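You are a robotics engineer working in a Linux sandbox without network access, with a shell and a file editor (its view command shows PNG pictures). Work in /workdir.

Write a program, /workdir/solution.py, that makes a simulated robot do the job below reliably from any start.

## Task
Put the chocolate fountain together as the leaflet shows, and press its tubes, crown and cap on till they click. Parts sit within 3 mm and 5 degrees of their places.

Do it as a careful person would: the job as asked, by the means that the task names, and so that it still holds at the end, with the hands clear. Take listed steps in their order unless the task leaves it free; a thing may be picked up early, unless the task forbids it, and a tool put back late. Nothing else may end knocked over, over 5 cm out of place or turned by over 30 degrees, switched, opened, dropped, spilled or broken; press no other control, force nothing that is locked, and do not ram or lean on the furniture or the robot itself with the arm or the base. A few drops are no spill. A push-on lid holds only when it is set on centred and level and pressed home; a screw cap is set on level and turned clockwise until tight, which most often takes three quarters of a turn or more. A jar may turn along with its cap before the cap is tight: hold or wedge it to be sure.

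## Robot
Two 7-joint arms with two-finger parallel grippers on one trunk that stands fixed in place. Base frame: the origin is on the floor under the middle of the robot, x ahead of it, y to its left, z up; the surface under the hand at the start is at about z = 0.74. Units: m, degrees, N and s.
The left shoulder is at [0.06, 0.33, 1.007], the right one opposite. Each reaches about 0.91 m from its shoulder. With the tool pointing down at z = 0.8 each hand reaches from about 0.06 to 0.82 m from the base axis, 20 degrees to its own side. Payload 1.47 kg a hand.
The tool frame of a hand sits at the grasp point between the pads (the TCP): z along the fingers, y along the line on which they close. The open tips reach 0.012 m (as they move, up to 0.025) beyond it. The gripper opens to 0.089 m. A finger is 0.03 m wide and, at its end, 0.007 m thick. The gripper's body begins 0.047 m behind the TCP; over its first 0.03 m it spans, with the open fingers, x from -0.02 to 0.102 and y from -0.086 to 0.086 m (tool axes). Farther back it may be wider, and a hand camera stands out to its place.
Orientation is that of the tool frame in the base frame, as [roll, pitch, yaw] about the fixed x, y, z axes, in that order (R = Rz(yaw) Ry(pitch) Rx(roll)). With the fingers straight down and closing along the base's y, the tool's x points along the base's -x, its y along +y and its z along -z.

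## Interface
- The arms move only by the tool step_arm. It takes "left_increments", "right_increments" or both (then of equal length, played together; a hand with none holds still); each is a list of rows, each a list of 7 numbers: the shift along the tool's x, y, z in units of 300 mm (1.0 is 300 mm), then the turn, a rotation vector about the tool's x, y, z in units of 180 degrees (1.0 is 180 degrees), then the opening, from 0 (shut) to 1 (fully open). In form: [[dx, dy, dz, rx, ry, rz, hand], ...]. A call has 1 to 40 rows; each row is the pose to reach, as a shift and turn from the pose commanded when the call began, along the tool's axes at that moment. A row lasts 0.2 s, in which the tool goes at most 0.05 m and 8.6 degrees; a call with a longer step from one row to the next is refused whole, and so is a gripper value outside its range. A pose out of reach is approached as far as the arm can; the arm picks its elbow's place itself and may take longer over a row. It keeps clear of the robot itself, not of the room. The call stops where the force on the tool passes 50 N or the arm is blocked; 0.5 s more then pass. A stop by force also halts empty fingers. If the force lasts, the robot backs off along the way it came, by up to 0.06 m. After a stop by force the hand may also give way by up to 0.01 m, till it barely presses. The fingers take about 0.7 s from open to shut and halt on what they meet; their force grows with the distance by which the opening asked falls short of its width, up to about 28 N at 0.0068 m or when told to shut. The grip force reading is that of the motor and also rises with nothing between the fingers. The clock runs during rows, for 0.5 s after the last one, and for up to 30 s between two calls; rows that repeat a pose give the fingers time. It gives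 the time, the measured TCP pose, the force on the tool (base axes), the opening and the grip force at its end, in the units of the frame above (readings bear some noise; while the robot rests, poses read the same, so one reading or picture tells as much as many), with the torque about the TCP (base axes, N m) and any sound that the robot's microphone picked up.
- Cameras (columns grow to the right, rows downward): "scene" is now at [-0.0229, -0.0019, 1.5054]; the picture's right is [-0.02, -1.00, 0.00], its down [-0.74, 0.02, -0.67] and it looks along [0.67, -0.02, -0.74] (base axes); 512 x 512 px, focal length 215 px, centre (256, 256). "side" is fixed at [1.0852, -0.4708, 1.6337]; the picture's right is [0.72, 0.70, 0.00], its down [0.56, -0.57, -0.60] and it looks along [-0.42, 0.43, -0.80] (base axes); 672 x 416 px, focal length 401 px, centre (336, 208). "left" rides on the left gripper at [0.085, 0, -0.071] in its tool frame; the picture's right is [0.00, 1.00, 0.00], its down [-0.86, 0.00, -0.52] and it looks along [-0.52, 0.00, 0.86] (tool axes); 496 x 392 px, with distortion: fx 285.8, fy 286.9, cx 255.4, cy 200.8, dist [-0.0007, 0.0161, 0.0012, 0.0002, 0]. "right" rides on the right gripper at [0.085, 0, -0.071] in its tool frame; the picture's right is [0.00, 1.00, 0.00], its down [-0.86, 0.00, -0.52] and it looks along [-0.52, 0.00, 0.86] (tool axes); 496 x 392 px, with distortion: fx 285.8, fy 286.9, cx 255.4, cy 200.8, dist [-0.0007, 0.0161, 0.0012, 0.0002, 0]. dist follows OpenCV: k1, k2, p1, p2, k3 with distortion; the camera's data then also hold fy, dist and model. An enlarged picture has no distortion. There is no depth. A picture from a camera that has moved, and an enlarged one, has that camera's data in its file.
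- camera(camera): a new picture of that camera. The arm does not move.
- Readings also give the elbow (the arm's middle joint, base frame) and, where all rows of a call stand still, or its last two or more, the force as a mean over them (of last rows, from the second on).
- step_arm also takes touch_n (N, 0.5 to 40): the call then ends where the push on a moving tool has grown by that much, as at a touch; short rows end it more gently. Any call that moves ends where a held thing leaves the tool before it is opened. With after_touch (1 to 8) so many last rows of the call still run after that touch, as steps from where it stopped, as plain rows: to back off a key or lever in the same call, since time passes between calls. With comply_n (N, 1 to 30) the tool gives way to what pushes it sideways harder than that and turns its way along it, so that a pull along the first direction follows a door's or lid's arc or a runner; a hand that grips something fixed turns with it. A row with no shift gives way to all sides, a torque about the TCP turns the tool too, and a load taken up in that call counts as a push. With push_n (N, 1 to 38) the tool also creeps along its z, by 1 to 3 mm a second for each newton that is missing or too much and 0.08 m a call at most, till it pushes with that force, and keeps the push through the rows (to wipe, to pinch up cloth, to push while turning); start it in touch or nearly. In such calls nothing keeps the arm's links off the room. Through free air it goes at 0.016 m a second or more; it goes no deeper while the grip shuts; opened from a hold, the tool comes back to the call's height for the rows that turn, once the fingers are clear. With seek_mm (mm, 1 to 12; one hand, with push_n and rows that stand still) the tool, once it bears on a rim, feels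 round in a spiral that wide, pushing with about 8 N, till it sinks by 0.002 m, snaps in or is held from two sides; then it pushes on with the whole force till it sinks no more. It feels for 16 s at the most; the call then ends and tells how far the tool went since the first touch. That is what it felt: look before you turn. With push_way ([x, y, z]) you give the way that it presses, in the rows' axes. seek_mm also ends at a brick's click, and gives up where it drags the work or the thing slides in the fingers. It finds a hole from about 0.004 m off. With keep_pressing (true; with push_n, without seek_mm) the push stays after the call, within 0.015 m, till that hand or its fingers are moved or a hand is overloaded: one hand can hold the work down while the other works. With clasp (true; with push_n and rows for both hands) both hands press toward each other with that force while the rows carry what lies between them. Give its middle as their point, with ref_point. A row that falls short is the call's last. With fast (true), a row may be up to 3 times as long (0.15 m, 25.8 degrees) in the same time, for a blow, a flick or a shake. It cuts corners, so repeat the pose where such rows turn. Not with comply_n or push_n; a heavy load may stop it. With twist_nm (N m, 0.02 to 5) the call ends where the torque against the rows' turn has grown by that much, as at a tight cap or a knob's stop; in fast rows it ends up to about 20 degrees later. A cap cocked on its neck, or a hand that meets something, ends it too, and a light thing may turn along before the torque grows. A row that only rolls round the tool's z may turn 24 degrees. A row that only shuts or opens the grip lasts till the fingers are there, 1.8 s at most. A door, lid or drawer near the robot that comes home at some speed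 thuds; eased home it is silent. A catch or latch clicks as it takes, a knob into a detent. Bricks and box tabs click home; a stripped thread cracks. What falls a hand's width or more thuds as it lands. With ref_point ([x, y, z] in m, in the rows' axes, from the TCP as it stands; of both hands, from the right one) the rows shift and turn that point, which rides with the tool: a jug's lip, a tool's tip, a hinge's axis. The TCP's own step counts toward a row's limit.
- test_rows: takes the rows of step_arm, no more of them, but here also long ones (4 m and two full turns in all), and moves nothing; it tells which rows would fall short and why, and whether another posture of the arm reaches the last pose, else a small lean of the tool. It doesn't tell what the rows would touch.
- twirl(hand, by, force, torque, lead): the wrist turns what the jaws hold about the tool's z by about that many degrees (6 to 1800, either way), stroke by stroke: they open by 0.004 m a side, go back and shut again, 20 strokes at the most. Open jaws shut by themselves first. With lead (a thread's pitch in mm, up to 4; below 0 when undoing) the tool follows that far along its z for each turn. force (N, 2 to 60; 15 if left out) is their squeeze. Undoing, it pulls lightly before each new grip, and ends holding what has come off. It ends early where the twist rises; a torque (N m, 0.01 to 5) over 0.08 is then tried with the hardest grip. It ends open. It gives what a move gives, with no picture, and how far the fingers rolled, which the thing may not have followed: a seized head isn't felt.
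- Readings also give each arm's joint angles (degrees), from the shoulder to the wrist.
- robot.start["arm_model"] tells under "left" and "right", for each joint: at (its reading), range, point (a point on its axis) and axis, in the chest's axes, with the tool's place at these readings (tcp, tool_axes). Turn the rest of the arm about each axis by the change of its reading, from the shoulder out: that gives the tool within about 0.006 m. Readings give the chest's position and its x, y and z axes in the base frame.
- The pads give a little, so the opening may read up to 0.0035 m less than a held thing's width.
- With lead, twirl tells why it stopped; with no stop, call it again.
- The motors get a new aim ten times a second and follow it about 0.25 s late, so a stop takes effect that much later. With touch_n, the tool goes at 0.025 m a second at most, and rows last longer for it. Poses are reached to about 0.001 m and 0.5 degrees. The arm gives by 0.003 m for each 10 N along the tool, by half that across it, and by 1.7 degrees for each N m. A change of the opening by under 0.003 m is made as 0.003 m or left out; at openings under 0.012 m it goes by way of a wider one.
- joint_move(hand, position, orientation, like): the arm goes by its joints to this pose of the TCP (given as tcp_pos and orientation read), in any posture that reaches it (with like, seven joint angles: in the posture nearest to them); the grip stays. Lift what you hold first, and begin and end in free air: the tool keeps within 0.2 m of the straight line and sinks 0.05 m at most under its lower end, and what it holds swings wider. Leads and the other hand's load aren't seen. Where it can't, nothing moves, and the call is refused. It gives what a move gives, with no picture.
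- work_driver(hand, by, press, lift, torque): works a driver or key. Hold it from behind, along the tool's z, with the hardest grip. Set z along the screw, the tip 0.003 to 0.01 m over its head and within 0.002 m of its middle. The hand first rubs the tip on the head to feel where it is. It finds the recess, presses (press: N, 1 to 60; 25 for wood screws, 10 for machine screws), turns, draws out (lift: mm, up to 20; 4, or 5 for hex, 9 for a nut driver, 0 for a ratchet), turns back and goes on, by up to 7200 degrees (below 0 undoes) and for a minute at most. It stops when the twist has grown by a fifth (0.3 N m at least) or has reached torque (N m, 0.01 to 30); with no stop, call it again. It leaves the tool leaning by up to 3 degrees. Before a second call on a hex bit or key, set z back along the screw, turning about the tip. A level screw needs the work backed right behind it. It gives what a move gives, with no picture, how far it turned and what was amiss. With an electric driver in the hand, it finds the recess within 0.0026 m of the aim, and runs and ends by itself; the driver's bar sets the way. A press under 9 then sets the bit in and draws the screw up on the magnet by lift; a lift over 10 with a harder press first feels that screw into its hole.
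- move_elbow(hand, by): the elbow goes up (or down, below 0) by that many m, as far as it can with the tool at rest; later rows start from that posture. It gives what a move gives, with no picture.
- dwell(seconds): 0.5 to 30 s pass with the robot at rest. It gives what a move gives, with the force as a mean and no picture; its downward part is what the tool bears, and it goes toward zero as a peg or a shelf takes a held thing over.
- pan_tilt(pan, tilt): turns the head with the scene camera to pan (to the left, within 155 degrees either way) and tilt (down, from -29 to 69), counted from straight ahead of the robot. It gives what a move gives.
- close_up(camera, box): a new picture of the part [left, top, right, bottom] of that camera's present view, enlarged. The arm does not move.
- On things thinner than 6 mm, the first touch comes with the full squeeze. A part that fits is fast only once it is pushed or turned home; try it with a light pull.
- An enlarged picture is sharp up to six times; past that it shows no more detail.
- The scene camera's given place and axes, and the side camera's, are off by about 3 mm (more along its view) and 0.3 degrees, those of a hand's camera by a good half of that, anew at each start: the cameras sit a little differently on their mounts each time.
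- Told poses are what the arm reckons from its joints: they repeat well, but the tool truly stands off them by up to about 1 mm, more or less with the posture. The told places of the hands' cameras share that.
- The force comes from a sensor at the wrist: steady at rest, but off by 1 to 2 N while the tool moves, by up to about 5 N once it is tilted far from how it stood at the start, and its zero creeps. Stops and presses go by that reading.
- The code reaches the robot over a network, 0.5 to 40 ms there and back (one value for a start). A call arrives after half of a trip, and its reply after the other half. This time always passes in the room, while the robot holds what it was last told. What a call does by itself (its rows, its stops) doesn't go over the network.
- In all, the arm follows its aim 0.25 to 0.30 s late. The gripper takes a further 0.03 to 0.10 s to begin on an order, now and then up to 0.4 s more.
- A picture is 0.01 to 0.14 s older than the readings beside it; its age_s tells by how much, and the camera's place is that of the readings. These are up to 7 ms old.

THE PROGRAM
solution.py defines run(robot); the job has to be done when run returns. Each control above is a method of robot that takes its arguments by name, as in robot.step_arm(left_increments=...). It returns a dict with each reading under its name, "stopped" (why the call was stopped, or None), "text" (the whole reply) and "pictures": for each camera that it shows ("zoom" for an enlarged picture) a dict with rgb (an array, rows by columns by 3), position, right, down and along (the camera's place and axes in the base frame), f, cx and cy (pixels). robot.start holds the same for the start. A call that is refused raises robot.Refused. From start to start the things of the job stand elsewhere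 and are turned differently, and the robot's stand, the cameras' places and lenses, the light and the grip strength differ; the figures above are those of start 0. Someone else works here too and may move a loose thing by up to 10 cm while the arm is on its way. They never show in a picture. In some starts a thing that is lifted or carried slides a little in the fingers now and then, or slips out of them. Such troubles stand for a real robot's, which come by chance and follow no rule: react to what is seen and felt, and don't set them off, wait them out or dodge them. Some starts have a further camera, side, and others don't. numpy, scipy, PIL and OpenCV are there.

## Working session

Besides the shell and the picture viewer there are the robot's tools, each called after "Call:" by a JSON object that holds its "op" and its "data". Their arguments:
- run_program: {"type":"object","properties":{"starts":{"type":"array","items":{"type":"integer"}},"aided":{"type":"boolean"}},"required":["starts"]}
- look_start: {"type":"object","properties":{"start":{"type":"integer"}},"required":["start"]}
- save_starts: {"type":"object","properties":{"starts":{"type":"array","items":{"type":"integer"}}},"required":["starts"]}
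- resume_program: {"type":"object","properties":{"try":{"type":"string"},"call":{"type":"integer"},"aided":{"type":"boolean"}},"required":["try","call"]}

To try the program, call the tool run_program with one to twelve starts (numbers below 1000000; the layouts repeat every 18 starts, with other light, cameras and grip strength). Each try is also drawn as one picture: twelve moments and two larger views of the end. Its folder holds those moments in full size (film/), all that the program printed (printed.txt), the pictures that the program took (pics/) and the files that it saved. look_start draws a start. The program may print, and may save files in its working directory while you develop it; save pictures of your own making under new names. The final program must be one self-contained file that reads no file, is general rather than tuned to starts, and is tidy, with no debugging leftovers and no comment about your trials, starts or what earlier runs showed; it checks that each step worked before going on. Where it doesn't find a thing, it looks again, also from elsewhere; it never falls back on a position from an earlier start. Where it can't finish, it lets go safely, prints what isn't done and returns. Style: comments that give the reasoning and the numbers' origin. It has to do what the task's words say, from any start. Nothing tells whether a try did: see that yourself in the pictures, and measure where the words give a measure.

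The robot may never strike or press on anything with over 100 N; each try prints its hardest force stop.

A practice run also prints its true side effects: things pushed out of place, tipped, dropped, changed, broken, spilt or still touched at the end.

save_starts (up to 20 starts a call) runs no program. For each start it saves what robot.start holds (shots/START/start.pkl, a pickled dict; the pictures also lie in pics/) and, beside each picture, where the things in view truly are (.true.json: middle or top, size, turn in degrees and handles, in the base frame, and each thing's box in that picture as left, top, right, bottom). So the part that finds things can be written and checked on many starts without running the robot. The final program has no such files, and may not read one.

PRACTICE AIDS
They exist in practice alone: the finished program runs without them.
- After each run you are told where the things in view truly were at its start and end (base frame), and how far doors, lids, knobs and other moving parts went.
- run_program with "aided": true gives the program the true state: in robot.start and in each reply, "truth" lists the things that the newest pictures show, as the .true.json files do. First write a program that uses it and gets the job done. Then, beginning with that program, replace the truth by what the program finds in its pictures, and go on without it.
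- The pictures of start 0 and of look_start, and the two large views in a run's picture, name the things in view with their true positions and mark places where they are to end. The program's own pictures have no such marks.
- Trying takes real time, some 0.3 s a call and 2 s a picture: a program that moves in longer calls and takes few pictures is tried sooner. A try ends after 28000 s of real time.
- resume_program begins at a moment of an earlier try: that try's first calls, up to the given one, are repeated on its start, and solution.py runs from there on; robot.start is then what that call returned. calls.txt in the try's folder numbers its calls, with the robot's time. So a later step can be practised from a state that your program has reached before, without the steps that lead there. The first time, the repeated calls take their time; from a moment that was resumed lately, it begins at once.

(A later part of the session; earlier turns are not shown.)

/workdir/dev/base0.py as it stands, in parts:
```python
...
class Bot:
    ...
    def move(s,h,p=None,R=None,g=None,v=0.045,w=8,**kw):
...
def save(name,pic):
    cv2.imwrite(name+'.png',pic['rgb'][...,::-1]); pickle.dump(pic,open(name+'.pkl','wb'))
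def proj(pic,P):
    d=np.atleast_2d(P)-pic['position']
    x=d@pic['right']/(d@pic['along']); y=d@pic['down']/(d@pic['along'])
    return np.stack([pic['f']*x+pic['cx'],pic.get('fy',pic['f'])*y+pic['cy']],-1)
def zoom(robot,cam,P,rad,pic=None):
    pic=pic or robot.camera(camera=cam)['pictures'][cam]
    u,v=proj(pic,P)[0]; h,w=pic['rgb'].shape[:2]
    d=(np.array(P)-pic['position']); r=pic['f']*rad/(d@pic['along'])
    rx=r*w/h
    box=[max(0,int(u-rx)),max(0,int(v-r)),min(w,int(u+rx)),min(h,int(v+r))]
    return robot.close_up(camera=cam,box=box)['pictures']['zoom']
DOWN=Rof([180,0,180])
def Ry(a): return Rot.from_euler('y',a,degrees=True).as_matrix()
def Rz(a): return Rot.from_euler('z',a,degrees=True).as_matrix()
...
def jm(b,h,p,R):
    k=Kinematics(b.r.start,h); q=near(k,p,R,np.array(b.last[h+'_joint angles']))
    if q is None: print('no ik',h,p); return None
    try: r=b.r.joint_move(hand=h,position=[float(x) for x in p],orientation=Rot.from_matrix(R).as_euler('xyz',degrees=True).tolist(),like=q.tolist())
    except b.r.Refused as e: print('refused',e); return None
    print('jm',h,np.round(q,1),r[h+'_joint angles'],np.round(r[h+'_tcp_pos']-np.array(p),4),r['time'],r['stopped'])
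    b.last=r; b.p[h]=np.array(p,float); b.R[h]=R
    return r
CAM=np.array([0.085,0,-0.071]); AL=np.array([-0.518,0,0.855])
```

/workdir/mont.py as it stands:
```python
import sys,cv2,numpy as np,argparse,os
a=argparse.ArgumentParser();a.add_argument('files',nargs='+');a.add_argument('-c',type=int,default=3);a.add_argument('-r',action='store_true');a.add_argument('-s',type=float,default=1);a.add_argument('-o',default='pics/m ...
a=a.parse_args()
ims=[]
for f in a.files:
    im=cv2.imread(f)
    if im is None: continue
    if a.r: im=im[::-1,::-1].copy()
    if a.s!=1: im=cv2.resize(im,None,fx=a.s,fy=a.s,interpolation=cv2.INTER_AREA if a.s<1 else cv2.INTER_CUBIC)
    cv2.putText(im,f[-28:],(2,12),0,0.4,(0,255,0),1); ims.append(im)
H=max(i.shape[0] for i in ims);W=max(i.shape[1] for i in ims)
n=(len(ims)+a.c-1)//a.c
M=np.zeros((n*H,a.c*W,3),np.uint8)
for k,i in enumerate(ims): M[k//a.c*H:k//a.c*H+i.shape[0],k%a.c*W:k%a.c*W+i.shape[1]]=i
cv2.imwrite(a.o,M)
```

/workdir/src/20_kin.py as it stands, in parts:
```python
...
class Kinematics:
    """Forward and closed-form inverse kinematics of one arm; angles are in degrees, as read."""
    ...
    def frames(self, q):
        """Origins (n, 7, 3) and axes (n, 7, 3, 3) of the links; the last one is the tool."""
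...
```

View /workdir/pics/m.png

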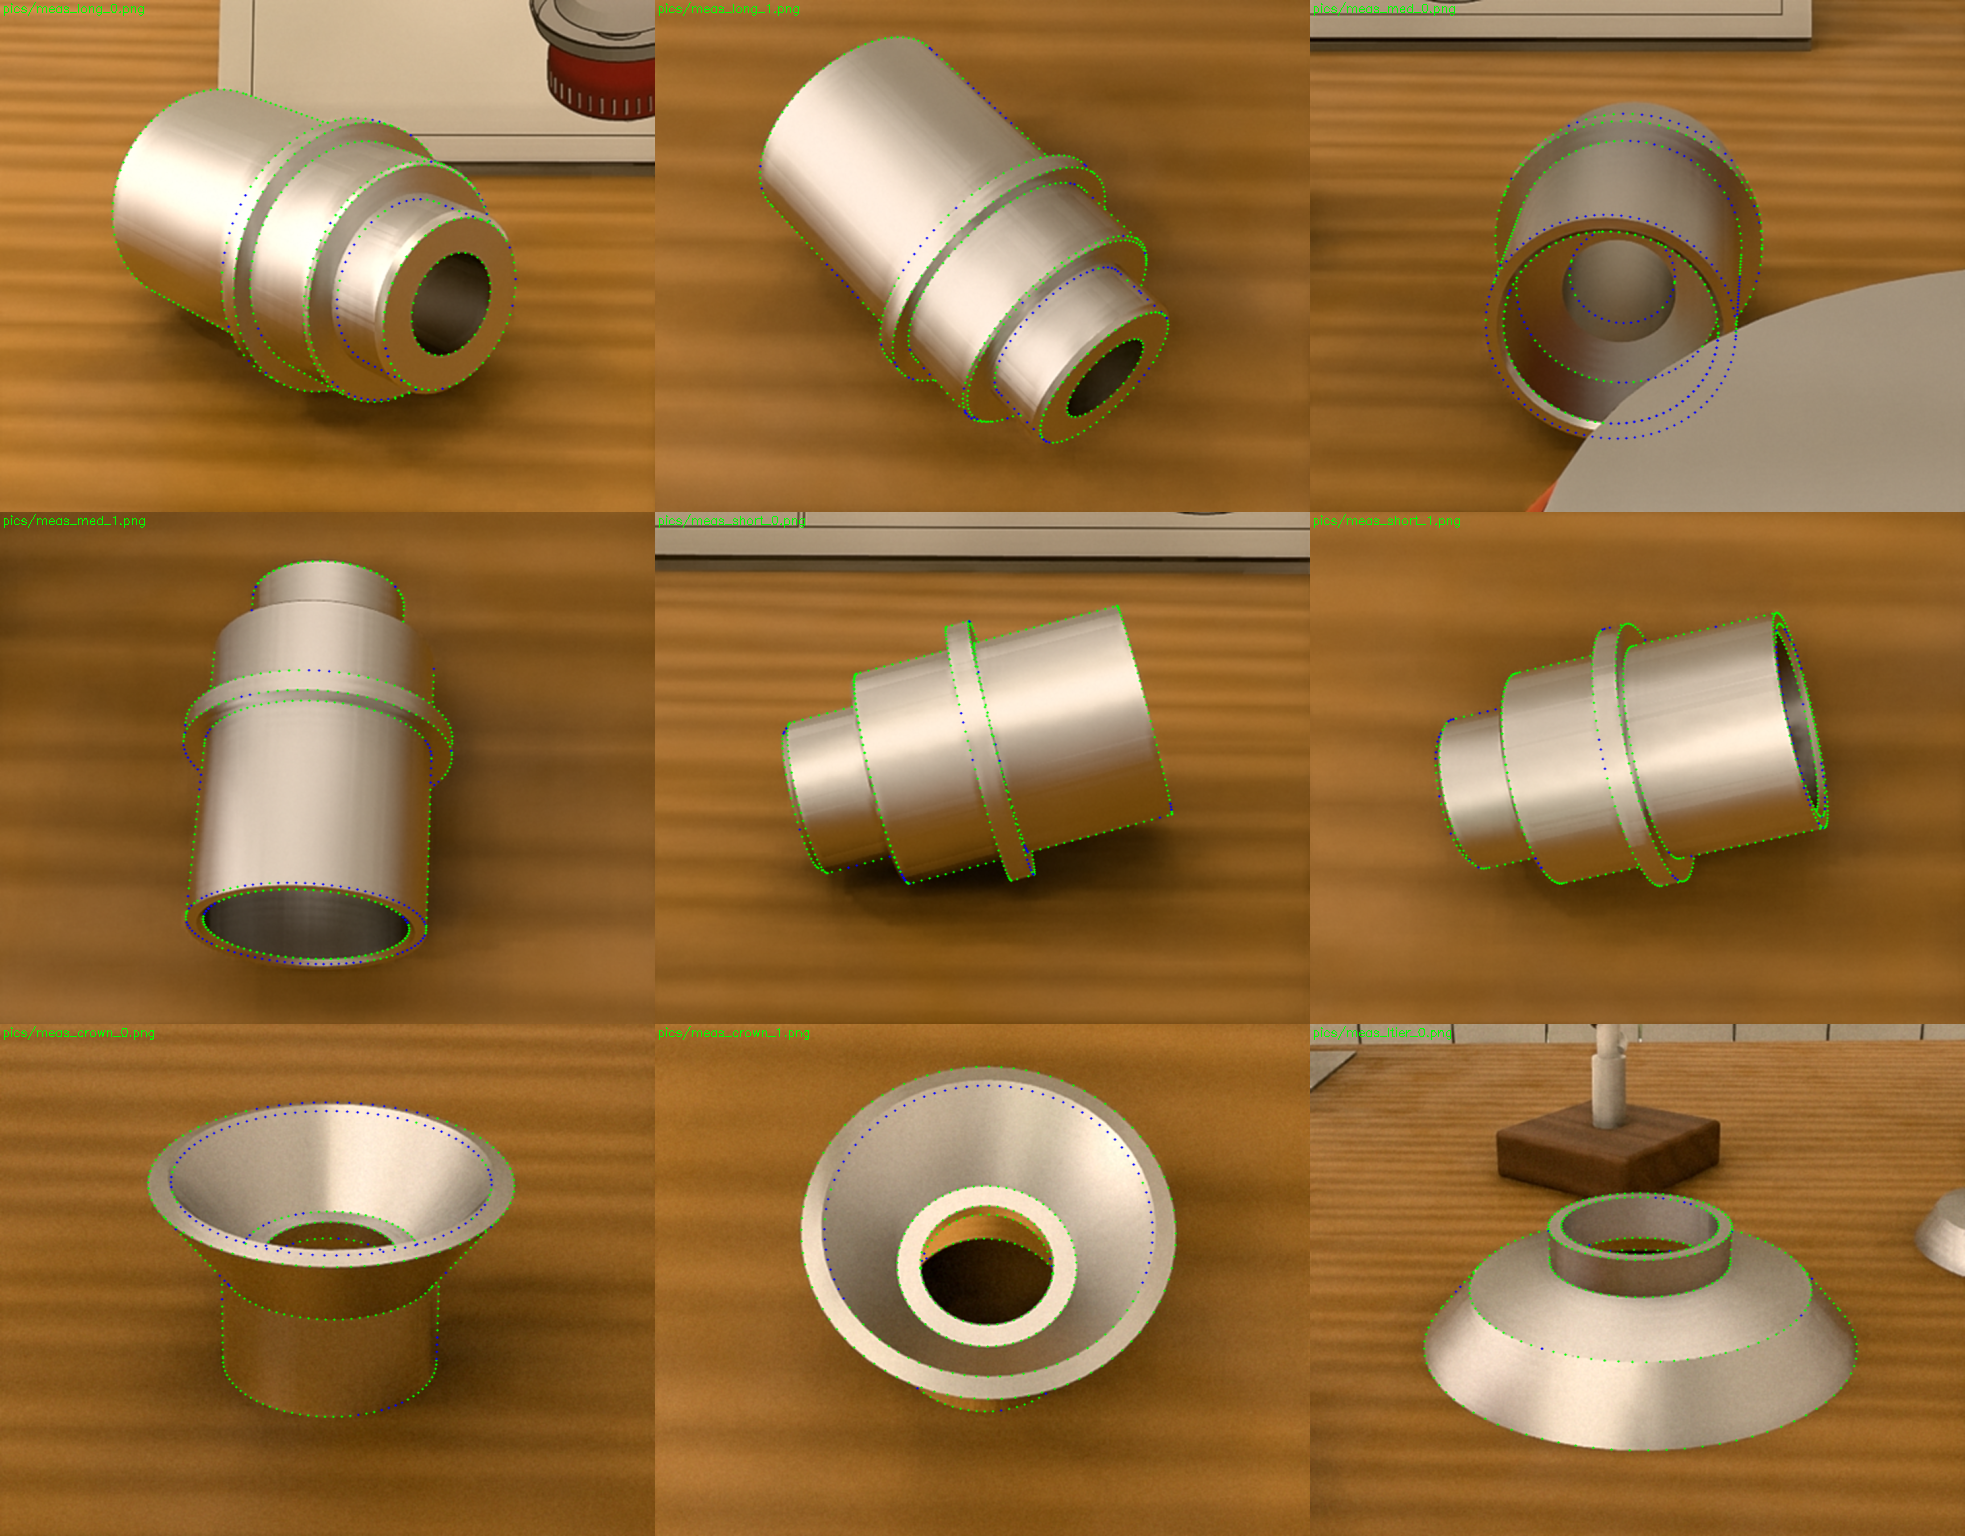

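View /workdir/pics/m2.png

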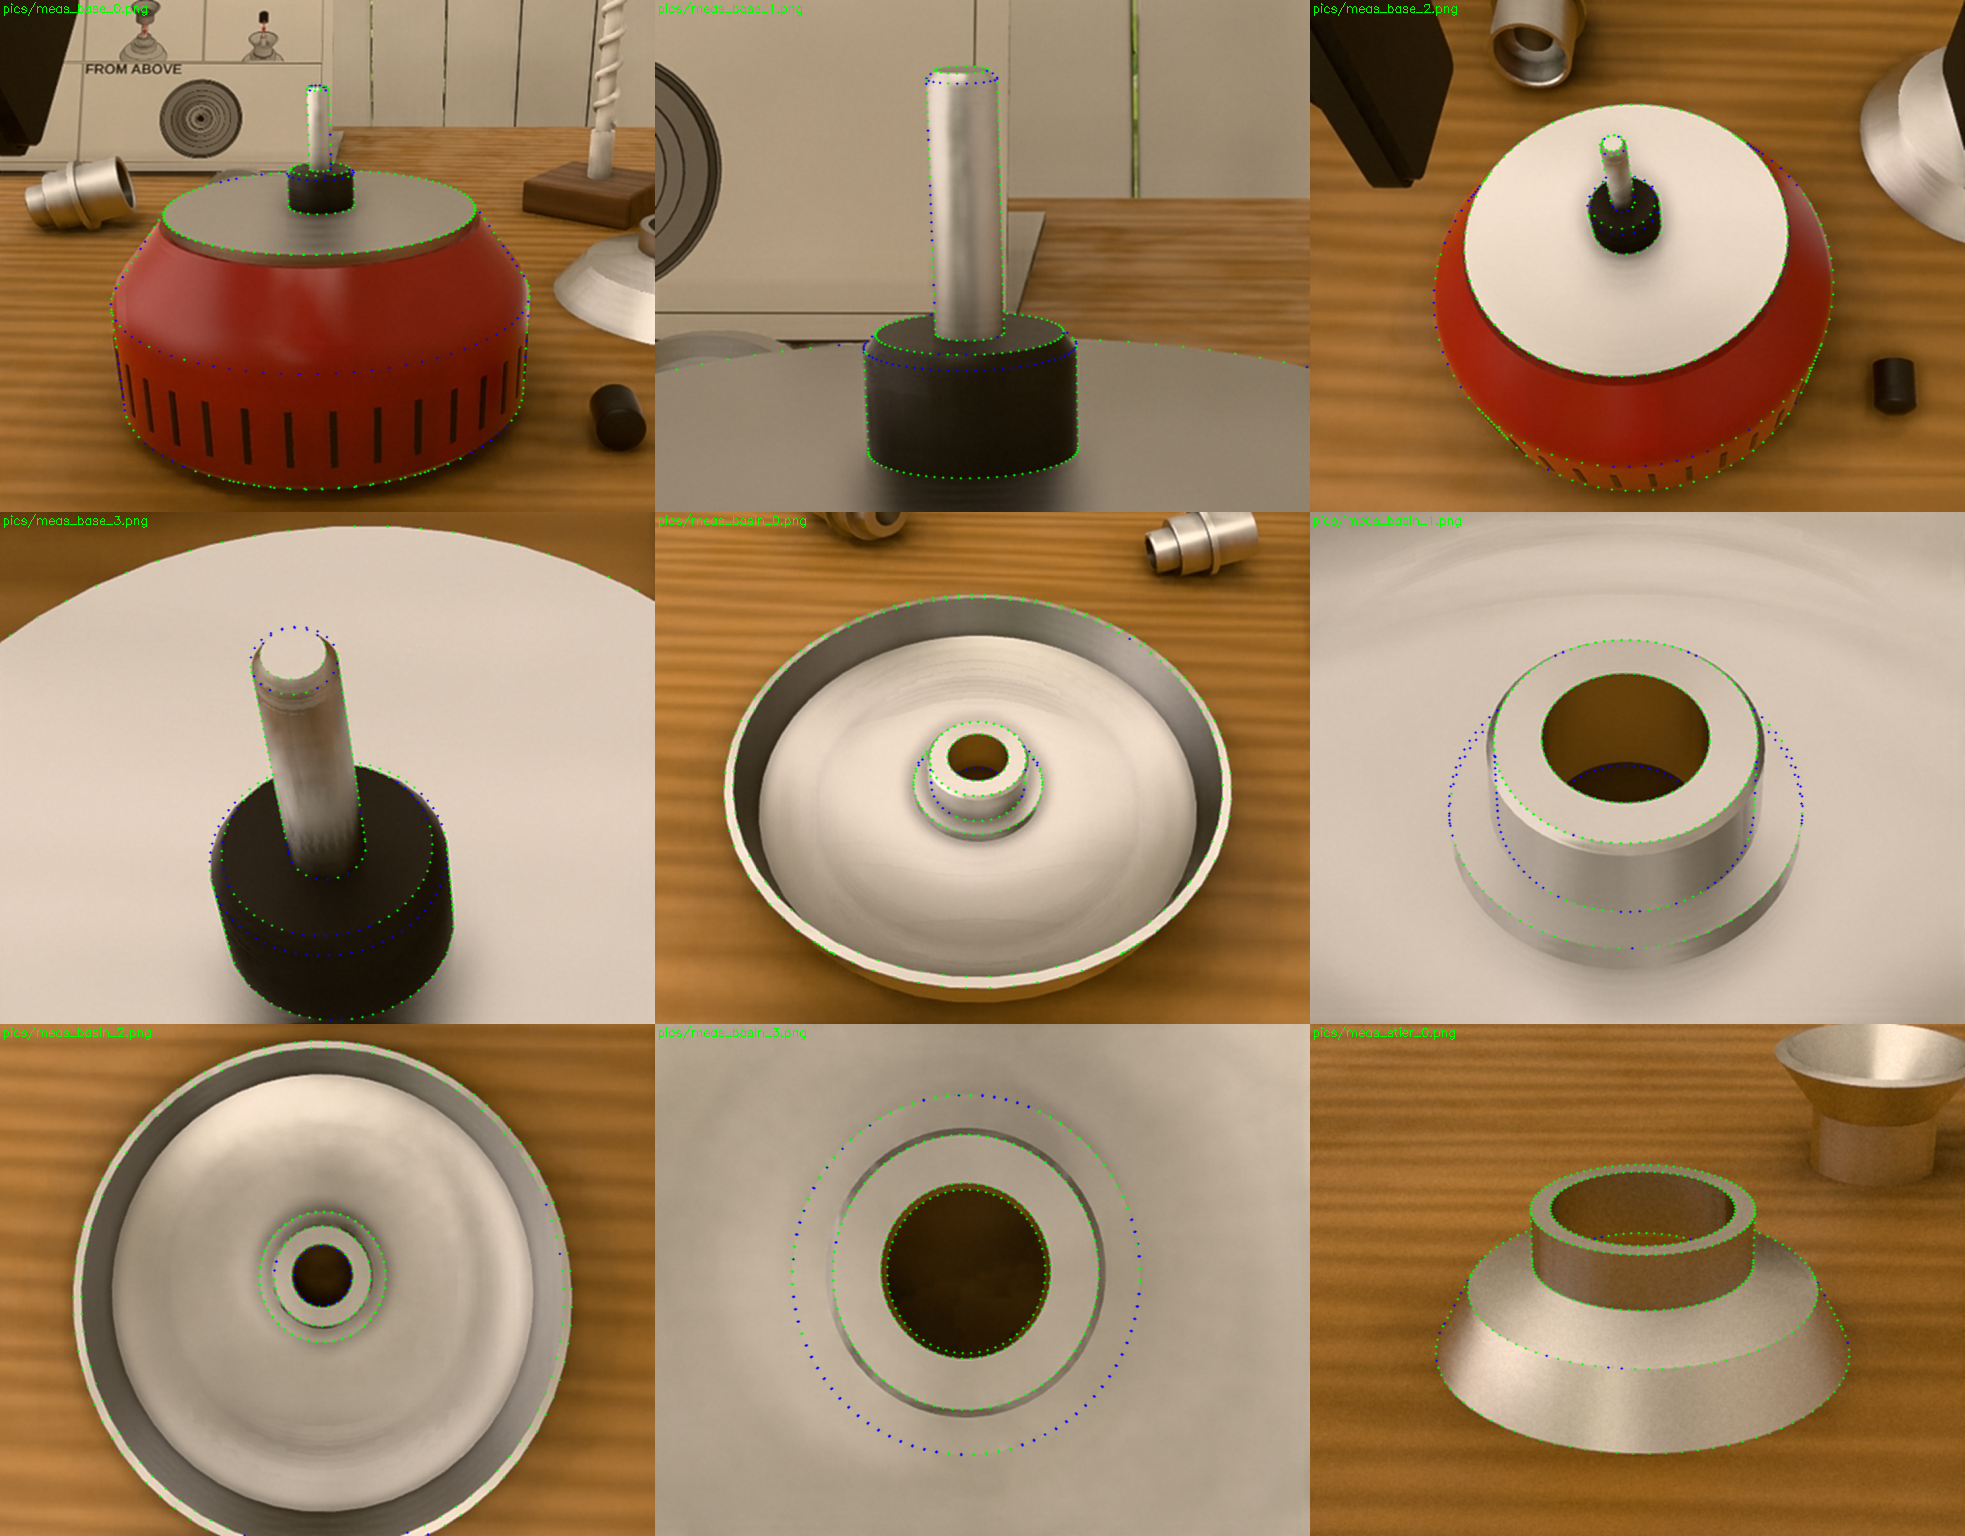

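```bash
cd /workdir && cat src/00_head.py src/20_kin.py dev/base0.py > solution.py; cat >> solution.py <<'E'
def run(robot):
    b=Bot(robot)
    for h,s in (('left',1),('right',-1)):
        k=Kinematics(robot.start,h)
        q=np.array(b.last[h+'_joint angles']); 
        b.move(h,[*b.p[h][:2],1.15])
        q=np.array([-75,-35,0,125,0,55,np.clip(q[6],-150,150)]); P,R=k.frames(q)
        r=robot.joint_move(hand=h,position=P[0,-1].tolist(),orientation=Rot.from_matrix(R[0,-1]).as_euler('xyz',degrees=True).tolist(),like=q.tolist())
        b.last=r;b.p[h]=P[0,-1];b.R[h]=R[0,-1]
    r=robot.pan_tilt(pan=0,tilt=50)
    r=robot.camera(camera='scene'); pic=r['pictures']['scene']; save('scene',pic)
    T={t['name']:t for t in r['truth']}
    G=np.array([[x,y,0.74] for x in np.arange(.25,1.01,.02) for y in np.arange(-.66,.62,.02)])
    uv=proj(pic,G); n=int(max(86,pic['f']*0.45)); o=uv.min(0).astype(int)
    tiles=[]
    for i,j in np.unique(((uv-o)//n).astype(int),axis=0):
        l,t=int(np.clip(o[0]+i*n,0,512-n)),int(np.clip(o[1]+j*n,0,512-n))
        r=robot.close_up(camera='scene',box=[l,t,l+n,t+n]); tiles.append(((l,t,n),r['pictures']['zoom'])); T.update({t['name']:t for t in r['truth']})
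    pickle.dump((pic,tiles,T),open('survey.pkl','wb'))
    if 'auger cap' not in T: return
    C=np.array(T['auger cap']['centre']); h='left' if C[1]>0 else 'right'
    k=Kinematics(robot.start,h); az=np.degrees(np.arctan2(C[1]-k.shoulder[1],C[0]-k.shoulder[0]))
    sg=np.sign(b.last[h+'_joint angles'][6])*k.sign[6]
    R=Rz(az+20*sg)@DOWN@Ry(-15)
    p=C-R@AL*0.3/0.7*1.05-R@CAM
    if jm(b,h,p,R):
        save('cap',zoom(robot,h,C,0.04))
E
```

```text
(no output)
```

Call:
{"op": "run_program", "data": {"starts": [108,109,110,111,112,113,114,115,116], "aided": true}}

```text
start 108: the program ran to its end; ended at 13 s after 17 calls; force stops 0; side effects: none; picture: runs/007_start108/film.png
truly, at the start (base frame, m): fountain base middle [0.497, 0.004, 0.802], turned 86.0 degrees; fountain basin middle [0.547, 0.324, 0.758], turned 26.0 degrees; auger middle [0.776, -0.171, 0.873], turned -127.0 degrees; large tier middle [0.606, -0.182, 0.759], turned -95.0 degrees; medium tier middle [0.449, -0.391, 0.757], turned 136.0 degrees; small tier middle [0.675, -0.34, 0.756], turned -98.0 degrees; long tower tube middle [0.781, 0.412, 0.768], turned 42.0 degrees; medium tower tube middle [0.676, 0.068, 0.766], turned 179.0 degrees; short tower tube middle [0.728, 0.183, 0.762], turned 151.0 degrees; crown middle [0.779, -0.407, 0.756], turned -84.0 degrees; auger cap middle [0.459, -0.106, 0.749], turned 175.0 degrees
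truly, at the end (base frame, m): fountain base middle [0.497, 0.004, 0.802], turned 86.0 degrees; fountain basin middle [0.547, 0.324, 0.758], turned 26.0 degrees; auger middle [0.776, -0.171, 0.873], turned -127.0 degrees; large tier middle [0.606, -0.182, 0.759], turned -95.0 degrees; medium tier middle [0.449, -0.391, 0.757], turned 136.0 degrees; small tier middle [0.675, -0.34, 0.756], turned -98.0 degrees; long tower tube middle [0.781, 0.412, 0.768], turned 42.0 degrees; medium tower tube middle [0.676, 0.068, 0.766], turned 179.0 degrees; short tower tube middle [0.728, 0.183, 0.762], turned 151.0 degrees; crown middle [0.779, -0.407, 0.756], turned -84.0 degrees; auger cap middle [0.459, -0.106, 0.749], turned 175.0 degrees
jm right [  17.5  -64.    26.   154.3   18.2   73.3 -160. ] [21.1, -62.9, 24.1, 154.7, 15.3, 72.2, -157.0] [-0.0005  0.0001 -0.0006] 13.0 None

start 109: the program ran to its end; ended at 13 s after 17 calls; force stops 0; side effects: none; picture: runs/007_start109/film.png
truly, at the start (base frame, m): fountain base middle [0.538, -0.014, 0.802], turned -180.0 degrees; fountain basin middle [0.6, 0.2, 0.758], turned -90.0 degrees; auger middle [0.737, -0.208, 0.873], turned -107.0 degrees; large tier middle [0.523, -0.2, 0.759], turned -74.0 degrees; medium tier middle [0.502, -0.516, 0.757], turned -122.0 degrees; small tier middle [0.809, -0.344, 0.756], turned -58.0 degrees; long tower tube middle [0.693, 0.03, 0.768], turned 76.0 degrees; medium tower tube middle [0.76, 0.251, 0.766], turned -166.0 degrees; short tower tube middle [0.737, 0.391, 0.762], turned -159.0 degrees; crown middle [0.785, -0.505, 0.756], turned -114.0 degrees; auger cap middle [0.682, -0.048, 0.749], turned 99.0 degrees
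truly, at the end (base frame, m): fountain base middle [0.538, -0.014, 0.802], turned -180.0 degrees; fountain basin middle [0.6, 0.2, 0.758], turned -90.0 degrees; auger middle [0.737, -0.208, 0.873], turned -107.0 degrees; large tier middle [0.523, -0.2, 0.759], turned -74.0 degrees; medium tier middle [0.502, -0.516, 0.757], turned -122.0 degrees; small tier middle [0.809, -0.344, 0.756], turned -58.0 degrees; long tower tube middle [0.693, 0.03, 0.768], turned 76.0 degrees; medium tower tube middle [0.76, 0.251, 0.766], turned -166.0 degrees; short tower tube middle [0.737, 0.391, 0.762], turned -159.0 degrees; crown middle [0.785, -0.505, 0.756], turned -114.0 degrees; auger cap middle [0.682, -0.048, 0.749], turned 99.0 degrees; auger stand middle [0.737, -0.208, 0.766], turned -107.0 degrees
jm right [ -19.9  -15.7   52.3  123.2    6.6   53.4 -155. ] [-16.1, -14.5, 48.9, 123.2, 4.5, 53.4, -153.6] [ 0.0004 -0.0013  0.0003] 13.0 None

start 110: the program ran to its end; ended at 12 s after 17 calls; force stops 1, the hardest at 63 N; side effects: none; picture: runs/007_start110/film.png
truly, at the start (base frame, m): fountain base middle [0.418, 0.179, 0.802], turned 157.0 degrees; fountain basin middle [0.617, 0.456, 0.758], turned -91.0 degrees; auger middle [0.621, -0.124, 0.873], turned -91.0 degrees; large tier middle [0.431, -0.057, 0.759], turned -112.0 degrees; medium tier middle [0.442, -0.249, 0.757], turned -8.0 degrees; small tier middle [0.863, -0.145, 0.756], turned 29.0 degrees; long tower tube middle [0.798, 0.053, 0.768], turned -32.0 degrees; medium tower tube middle [0.593, 0.259, 0.766], turned 33.0 degrees; short tower tube middle [0.716, 0.264, 0.762], turned 151.0 degrees; crown middle [0.571, -0.414, 0.756], turned 127.0 degrees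; auger cap middle [0.591, 0.053, 0.749], turned 159.0 degrees; auger stand middle [0.621, -0.124, 0.766], turned -91.0 degrees
truly, at the end (base frame, m): fountain base middle [0.418, 0.179, 0.802], turned 157.0 degrees; fountain basin middle [0.617, 0.456, 0.758], turned -91.0 degrees; auger middle [0.621, -0.124, 0.873], turned -91.0 degrees; large tier middle [0.431, -0.057, 0.759], turned -112.0 degrees; medium tier middle [0.442, -0.249, 0.757], turned -8.0 degrees; small tier middle [0.863, -0.145, 0.756], turned 29.0 degrees; long tower tube middle [0.798, 0.053, 0.768], turned -32.0 degrees; medium tower tube middle [0.593, 0.259, 0.766], turned 33.0 degrees; short tower tube middle [0.716, 0.264, 0.762], turned 151.0 degrees; crown middle [0.571, -0.414, 0.756], turned 127.0 degrees; auger cap middle [0.591, 0.053, 0.749], turned 159.0 degrees; auger stand middle [0.621, -0.124, 0.766], turned -91.0 degrees
jm left [  -0.4  -32.7   37.   137.3   14.7   56.8 -160. ] [0.0, -32.5, 36.8, 137.2, 14.3, 56.7, -159.5] [ 0.     -0.0002 -0.0003] 11.8 None

start 111: the program ran to its end; ended at 12 s after 17 calls; force stops 0; side effects: none; picture: runs/007_start111/film.png
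truly, at the start (base frame, m): fountain base middle [0.615, -0.019, 0.802], turned -92.0 degrees; fountain basin middle [0.556, 0.32, 0.758], turned 134.0 degrees; auger middle [0.708, -0.184, 0.873], turned -84.0 degrees; large tier middle [0.575, -0.2, 0.759], turned -90.0 degrees; medium tier middle [0.662, -0.432, 0.757], turned 95.0 degrees; small tier middle [0.805, -0.302, 0.756], turned 8.0 degrees; long tower tube middle [0.832, -0.109, 0.768], turned -59.0 degrees; medium tower tube middle [0.765, 0.226, 0.766], turned -118.0 degrees; short tower tube middle [0.746, 0.374, 0.762], turned 97.0 degrees; crown middle [0.431, -0.2, 0.756], turned 58.0 degrees; auger cap middle [0.689, 0.112, 0.749], turned 140.0 degrees; auger stand middle [0.708, -0.184, 0.766], turned -84.0 degrees
truly, at the end (base frame, m): fountain base middle [0.615, -0.019, 0.802], turned -92.0 degrees; fountain basin middle [0.556, 0.32, 0.758], turned 134.0 degrees; auger middle [0.708, -0.184, 0.873], turned -84.0 degrees; large tier middle [0.575, -0.2, 0.759], turned -90.0 degrees; medium tier middle [0.662, -0.432, 0.757], turned 95.0 degrees; small tier middle [0.805, -0.302, 0.756], turned 8.0 degrees; long tower tube middle [0.832, -0.109, 0.768], turned -59.0 degrees; medium tower tube middle [0.765, 0.226, 0.766], turned -118.0 degrees; short tower tube middle [0.746, 0.374, 0.762], turned 97.0 degrees; crown middle [0.431, -0.2, 0.756], turned 58.0 degrees; auger cap middle [0.689, 0.112, 0.749], turned 140.0 degrees
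jm left [ -17.3  -18.2   44.8  126.4    7.    53.5 -155. ] [-13.7, -17.1, 42.1, 126.4, 4.9, 53.4, -153.2] [-0.0013 -0.0015 -0.0004] 11.9 None

start 112: the program ran to its end; ended at 14 s after 17 calls; force stops 1, the hardest at 56 N; side effects: none; picture: runs/007_start112/film.png
truly, at the start (base frame, m): fountain base middle [0.578, 0.032, 0.802], turned -87.0 degrees; fountain basin middle [0.494, 0.346, 0.758], turned 161.0 degrees; auger middle [0.702, -0.122, 0.873], turned -113.0 degrees; large tier middle [0.475, -0.172, 0.759], turned -107.0 degrees; medium tier middle [0.592, -0.362, 0.757], turned 86.0 degrees; small tier middle [0.851, -0.094, 0.756], turned 98.0 degrees; long tower tube middle [0.735, 0.233, 0.768], turned 84.0 degrees; medium tower tube middle [0.802, 0.059, 0.766], turned -44.0 degrees; short tower tube middle [0.673, 0.316, 0.762], turned -131.0 degrees; crown middle [0.623, -0.503, 0.756], turned 21.0 degrees; auger cap middle [0.433, 0.077, 0.749], turned 148.0 degrees
truly, at the end (base frame, m): fountain base middle [0.578, 0.032, 0.802], turned -87.0 degrees; fountain basin middle [0.494, 0.346, 0.758], turned 161.0 degrees; auger middle [0.702, -0.122, 0.873], turned -113.0 degrees; large tier middle [0.475, -0.172, 0.759], turned -107.0 degrees; medium tier middle [0.592, -0.362, 0.757], turned 86.0 degrees; small tier middle [0.851, -0.094, 0.756], turned 98.0 degrees; long tower tube middle [0.735, 0.233, 0.768], turned 84.0 degrees; medium tower tube middle [0.802, 0.059, 0.766], turned -44.0 degrees; short tower tube middle [0.673, 0.316, 0.762], turned -131.0 degrees; crown middle [0.623, -0.503, 0.756], turned 21.0 degrees; auger cap middle [0.433, 0.077, 0.749], turned 148.0 degrees
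jm left [  22.7  -65.7   25.8  154.8   18.3   74.5 -160. ] [26.2, -64.5, 23.9, 155.1, 15.6, 73.5, -157.2] [-0.      0.0001 -0.    ] 13.7 None

start 113: the program ran to its end; ended at 11 s after 17 calls; force stops 0; side effects: wall left is still touched; picture: runs/007_start113/film.png
truly, at the start (base frame, m): fountain base middle [0.543, 0.058, 0.802], turned -89.0 degrees; fountain basin middle [0.515, 0.285, 0.758], turned 110.0 degrees; auger middle [0.709, -0.112, 0.873], turned -119.0 degrees; large tier middle [0.389, -0.14, 0.759], turned 39.0 degrees; medium tier middle [0.404, -0.354, 0.757], turned 9.0 degrees; small tier middle [0.803, -0.283, 0.756], turned 167.0 degrees; long tower tube middle [0.697, 0.121, 0.768], turned 78.0 degrees; medium tower tube middle [0.72, -0.001, 0.766], turned -20.0 degrees; short tower tube middle [0.747, 0.311, 0.762], turned -3.0 degrees; crown middle [0.599, -0.147, 0.756], turned 100.0 degrees; auger cap middle [0.685, 0.192, 0.749], turned 96.0 degrees
truly, at the end (base frame, m): fountain base middle [0.543, 0.058, 0.802], turned -89.0 degrees; fountain basin middle [0.515, 0.285, 0.758], turned 110.0 degrees; auger middle [0.709, -0.112, 0.873], turned -119.0 degrees; large tier middle [0.389, -0.14, 0.759], turned 39.0 degrees; medium tier middle [0.404, -0.354, 0.757], turned 9.0 degrees; small tier middle [0.803, -0.283, 0.756], turned 167.0 degrees; long tower tube middle [0.697, 0.121, 0.768], turned 78.0 degrees; medium tower tube middle [0.72, -0.001, 0.766], turned -20.0 degrees; short tower tube middle [0.747, 0.311, 0.762], turned -3.0 degrees; crown middle [0.599, -0.147, 0.756], turned 100.0 degrees; auger cap middle [0.685, 0.192, 0.749], turned 96.0 degrees
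jm left [ -15.4  -22.3   37.2  130.9    7.5   54.1 -155. ] [-14.8, -22.0, 37.0, 130.8, 6.6, 53.9, -154.1] [ 0.0006  0.0002 -0.0015] 11.2 None

start 114: the program ran to its end; ended at 12 s after 17 calls; force stops 1, the hardest at 63 N; side effects: none; picture: runs/007_start114/film.png
truly, at the start (base frame, m): fountain base middle [0.565, 0.079, 0.802], turned -91.0 degrees; fountain basin middle [0.462, 0.346, 0.758], turned -179.0 degrees; auger middle [0.628, -0.098, 0.873], turned -107.0 degrees; large tier middle [0.373, -0.055, 0.759], turned 65.0 degrees; medium tier middle [0.593, -0.238, 0.757], turned 72.0 degrees; small tier middle [0.841, -0.181, 0.756], turned -31.0 degrees; long tower tube middle [0.723, 0.092, 0.768], turned 150.0 degrees; medium tower tube middle [0.635, 0.368, 0.766], turned -68.0 degrees; short tower tube middle [0.615, 0.259, 0.762], turned -143.0 degrees; crown middle [0.667, -0.38, 0.756], turned -123.0 degrees; auger cap middle [0.437, 0.127, 0.749], turned -67.0 degrees; auger stand middle [0.628, -0.098, 0.766], turned -107.0 degrees
truly, at the end (base frame, m): fountain base middle [0.565, 0.079, 0.802], turned -91.0 degrees; fountain basin middle [0.462, 0.346, 0.758], turned -179.0 degrees; auger middle [0.628, -0.098, 0.873], turned -107.0 degrees; large tier middle [0.373, -0.055, 0.759], turned 65.0 degrees; medium tier middle [0.593, -0.238, 0.757], turned 72.0 degrees; small tier middle [0.841, -0.181, 0.756], turned -31.0 degrees; long tower tube middle [0.723, 0.092, 0.768], turned 150.0 degrees; medium tower tube middle [0.635, 0.368, 0.766], turned -68.0 degrees; short tower tube middle [0.615, 0.259, 0.762], turned -143.0 degrees; crown middle [0.667, -0.38, 0.756], turned -123.0 degrees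; auger cap middle [0.437, 0.127, 0.749], turned -67.0 degrees
jm left [  18.1  -71.5   25.2  156.4   18.8   78.9 -160. ] [22.1, -70.3, 23.2, 156.8, 15.9, 77.8, -156.9] [-0.0007  0.0005 -0.0003] 12.0 None

start 115: the program ran to its end; ended at 13 s after 17 calls; force stops 0; side effects: none; picture: runs/007_start115/film.png
truly, at the start (base frame, m): fountain base middle [0.422, 0.047, 0.802], turned 89.0 degrees; fountain basin middle [0.537, 0.282, 0.758], turned 83.0 degrees; auger middle [0.598, -0.125, 0.873], turned -127.0 degrees; large tier middle [0.347, -0.244, 0.759], turned 176.0 degrees; medium tier middle [0.437, -0.436, 0.757], turned -114.0 degrees; small tier middle [0.762, -0.094, 0.756], turned 68.0 degrees; long tower tube middle [0.613, 0.055, 0.768], turned 154.0 degrees; medium tower tube middle [0.719, 0.173, 0.766], turned 7.0 degrees; short tower tube middle [0.738, 0.378, 0.762], turned 59.0 degrees; crown middle [0.712, -0.406, 0.756], turned -69.0 degrees; auger cap middle [0.507, -0.099, 0.749], turned 16.0 degrees; auger stand middle [0.598, -0.125, 0.766], turned -127.0 degrees
truly, at the end (base frame, m): fountain base middle [0.422, 0.047, 0.802], turned 89.0 degrees; fountain basin middle [0.537, 0.282, 0.758], turned 83.0 degrees; auger middle [0.598, -0.125, 0.873], turned -127.0 degrees; large tier middle [0.347, -0.244, 0.759], turned 176.0 degrees; medium tier middle [0.437, -0.436, 0.757], turned -114.0 degrees; small tier middle [0.762, -0.094, 0.756], turned 68.0 degrees; long tower tube middle [0.613, 0.055, 0.768], turned 154.0 degrees; medium tower tube middle [0.719, 0.173, 0.766], turned 7.0 degrees; short tower tube middle [0.738, 0.378, 0.762], turned 59.0 degrees; crown middle [0.712,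 -0.406, 0.756], turned -69.0 degrees; auger cap middle [0.507, -0.099, 0.749], turned 16.0 degrees; auger stand middle [0.598, -0.125, 0.766], turned -127.0 degrees
jm right [  12.1  -52.8   27.8  149.9   17.    66.1 -160. ] [15.4, -51.6, 25.6, 150.1, 14.3, 65.3, -157.5] [-0.0005  0.0001 -0.0004] 13.0 None

start 116: the program ran to its end; ended at 12 s after 17 calls; force stops 0; side effects: wall left is still touched; picture: runs/007_start116/film.png
truly, at the start (base frame, m): fountain base middle [0.514, 0.071, 0.802], turned 173.0 degrees; fountain basin middle [0.518, 0.308, 0.758], turned 166.0 degrees; auger middle [0.725, -0.083, 0.873], turned -66.0 degrees; large tier middle [0.531, -0.131, 0.759], turned 15.0 degrees; medium tier middle [0.539, -0.322, 0.757], turned -89.0 degrees; small tier middle [0.884, -0.172, 0.756], turned -22.0 degrees; long tower tube middle [0.696, 0.15, 0.768], turned -84.0 degrees; medium tower tube middle [0.852, -0.026, 0.766], turned 106.0 degrees; short tower tube middle [0.693, 0.034, 0.762], turned -60.0 degrees; crown middle [0.694, -0.31, 0.756], turned 10.0 degrees; auger cap middle [0.677, 0.237, 0.749], turned -161.0 degrees; auger stand middle [0.725, -0.083, 0.766], turned -66.0 degrees
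truly, at the end (base frame, m): fountain base middle [0.514, 0.071, 0.802], turned 173.0 degrees; fountain basin middle [0.518, 0.308, 0.758], turned 166.0 degrees; auger middle [0.725, -0.083, 0.873], turned -66.0 degrees; large tier middle [0.531, -0.131, 0.759], turned 15.0 degrees; medium tier middle [0.539, -0.322, 0.757], turned -89.0 degrees; small tier middle [0.884, -0.172, 0.756], turned -22.0 degrees; long tower tube middle [0.696, 0.15, 0.768], turned -84.0 degrees; medium tower tube middle [0.852, -0.026, 0.766], turned 106.0 degrees; short tower tube middle [0.693, 0.034, 0.762], turned -60.0 degrees; crown middle [0.694, -0.31, 0.756], turned 10.0 degrees; auger cap middle [0.677, 0.237, 0.749], turned -161.0 degrees
jm left [ -24.9  -28.4   41.6  133.3   14.2   55.6 -160. ] [-20.7, -26.7, 38.5, 133.5, 11.0, 55.1, -157.4] [ 0.0001  0.0004 -0.0013] 11.7 None
```

```bash
cd /workdir; python3 mont.py -c 3 runs/007_start{108,110,112,113,114,116}/scene.png; python3 mont.py -o pics/m2.png -r -c 3 runs/007_*/cap.png; python3 - <<'E'
exec(open('src/00_head.py').read());exec(open('src/20_kin.py').read())
import pickle
d=pickle.load(open('shots/0/start.pkl','rb'));k=Kinematics(d,'left');print(k.frames([-75,-35,0,125,0,55,-145])[0].round(3))
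E
```

```text
[[[0.06  0.33  1.007]
  [0.06  0.33  1.007]
  [0.016 0.168 1.247]
  [0.028 0.209 1.277]
  [0.116 0.54  1.355]
  [0.116 0.54  1.355]
  [0.169 0.737 1.196]]]
```

View /workdir/pics/m.png

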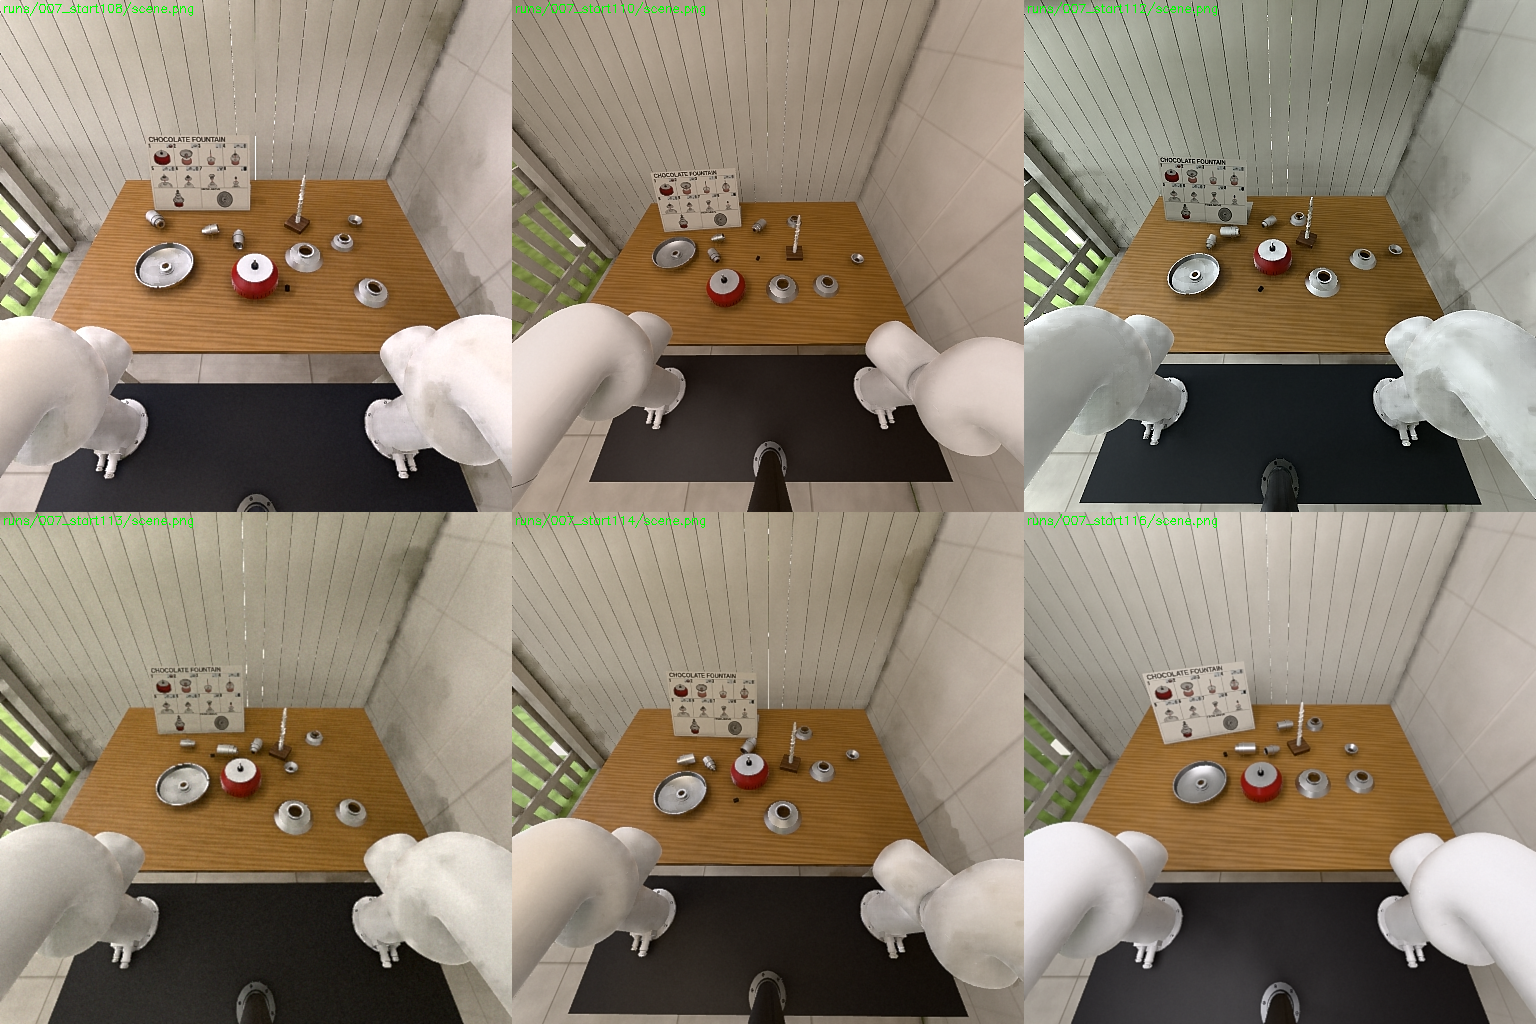

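View /workdir/pics/m2.png

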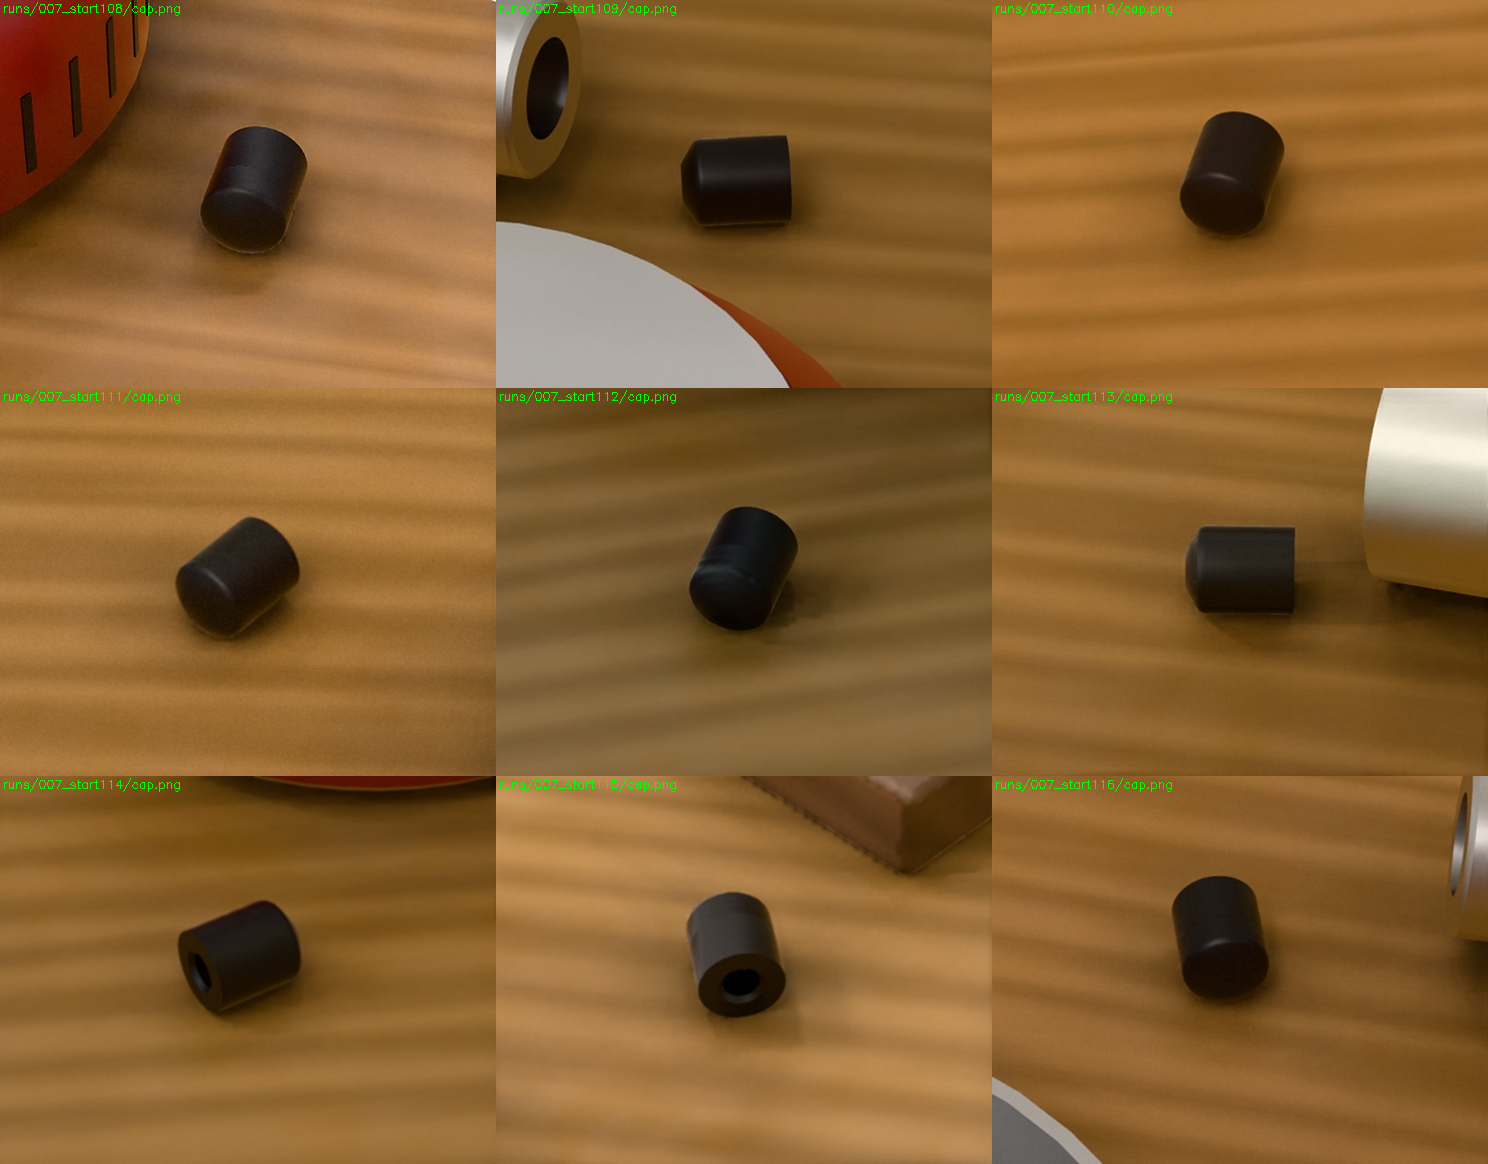

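```bash
cd /workdir && sed -i 's/\[-75,-35,0,125,0,55,/[-30,-38,0,122,0,85,/' solution.py && python3 - <<'E'
exec(open('src/00_head.py').read());exec(open('src/20_kin.py').read())
import pickle
d=pickle.load(open('shots/0/start.pkl','rb'));k=Kinematics(d,'left');print(k.frames([-30,-38,0,122,0,85,-145])[0].round(3))
E
cp solution.py dev/collect.py
```

```text
[[[ 0.06   0.33   1.007]
  [ 0.06   0.33   1.007]
  [-0.096  0.24   1.238]
  [-0.06   0.26   1.27 ]
  [ 0.227  0.427  1.383]
  [ 0.227  0.427  1.383]
  [ 0.333  0.488  1.155]]]
```

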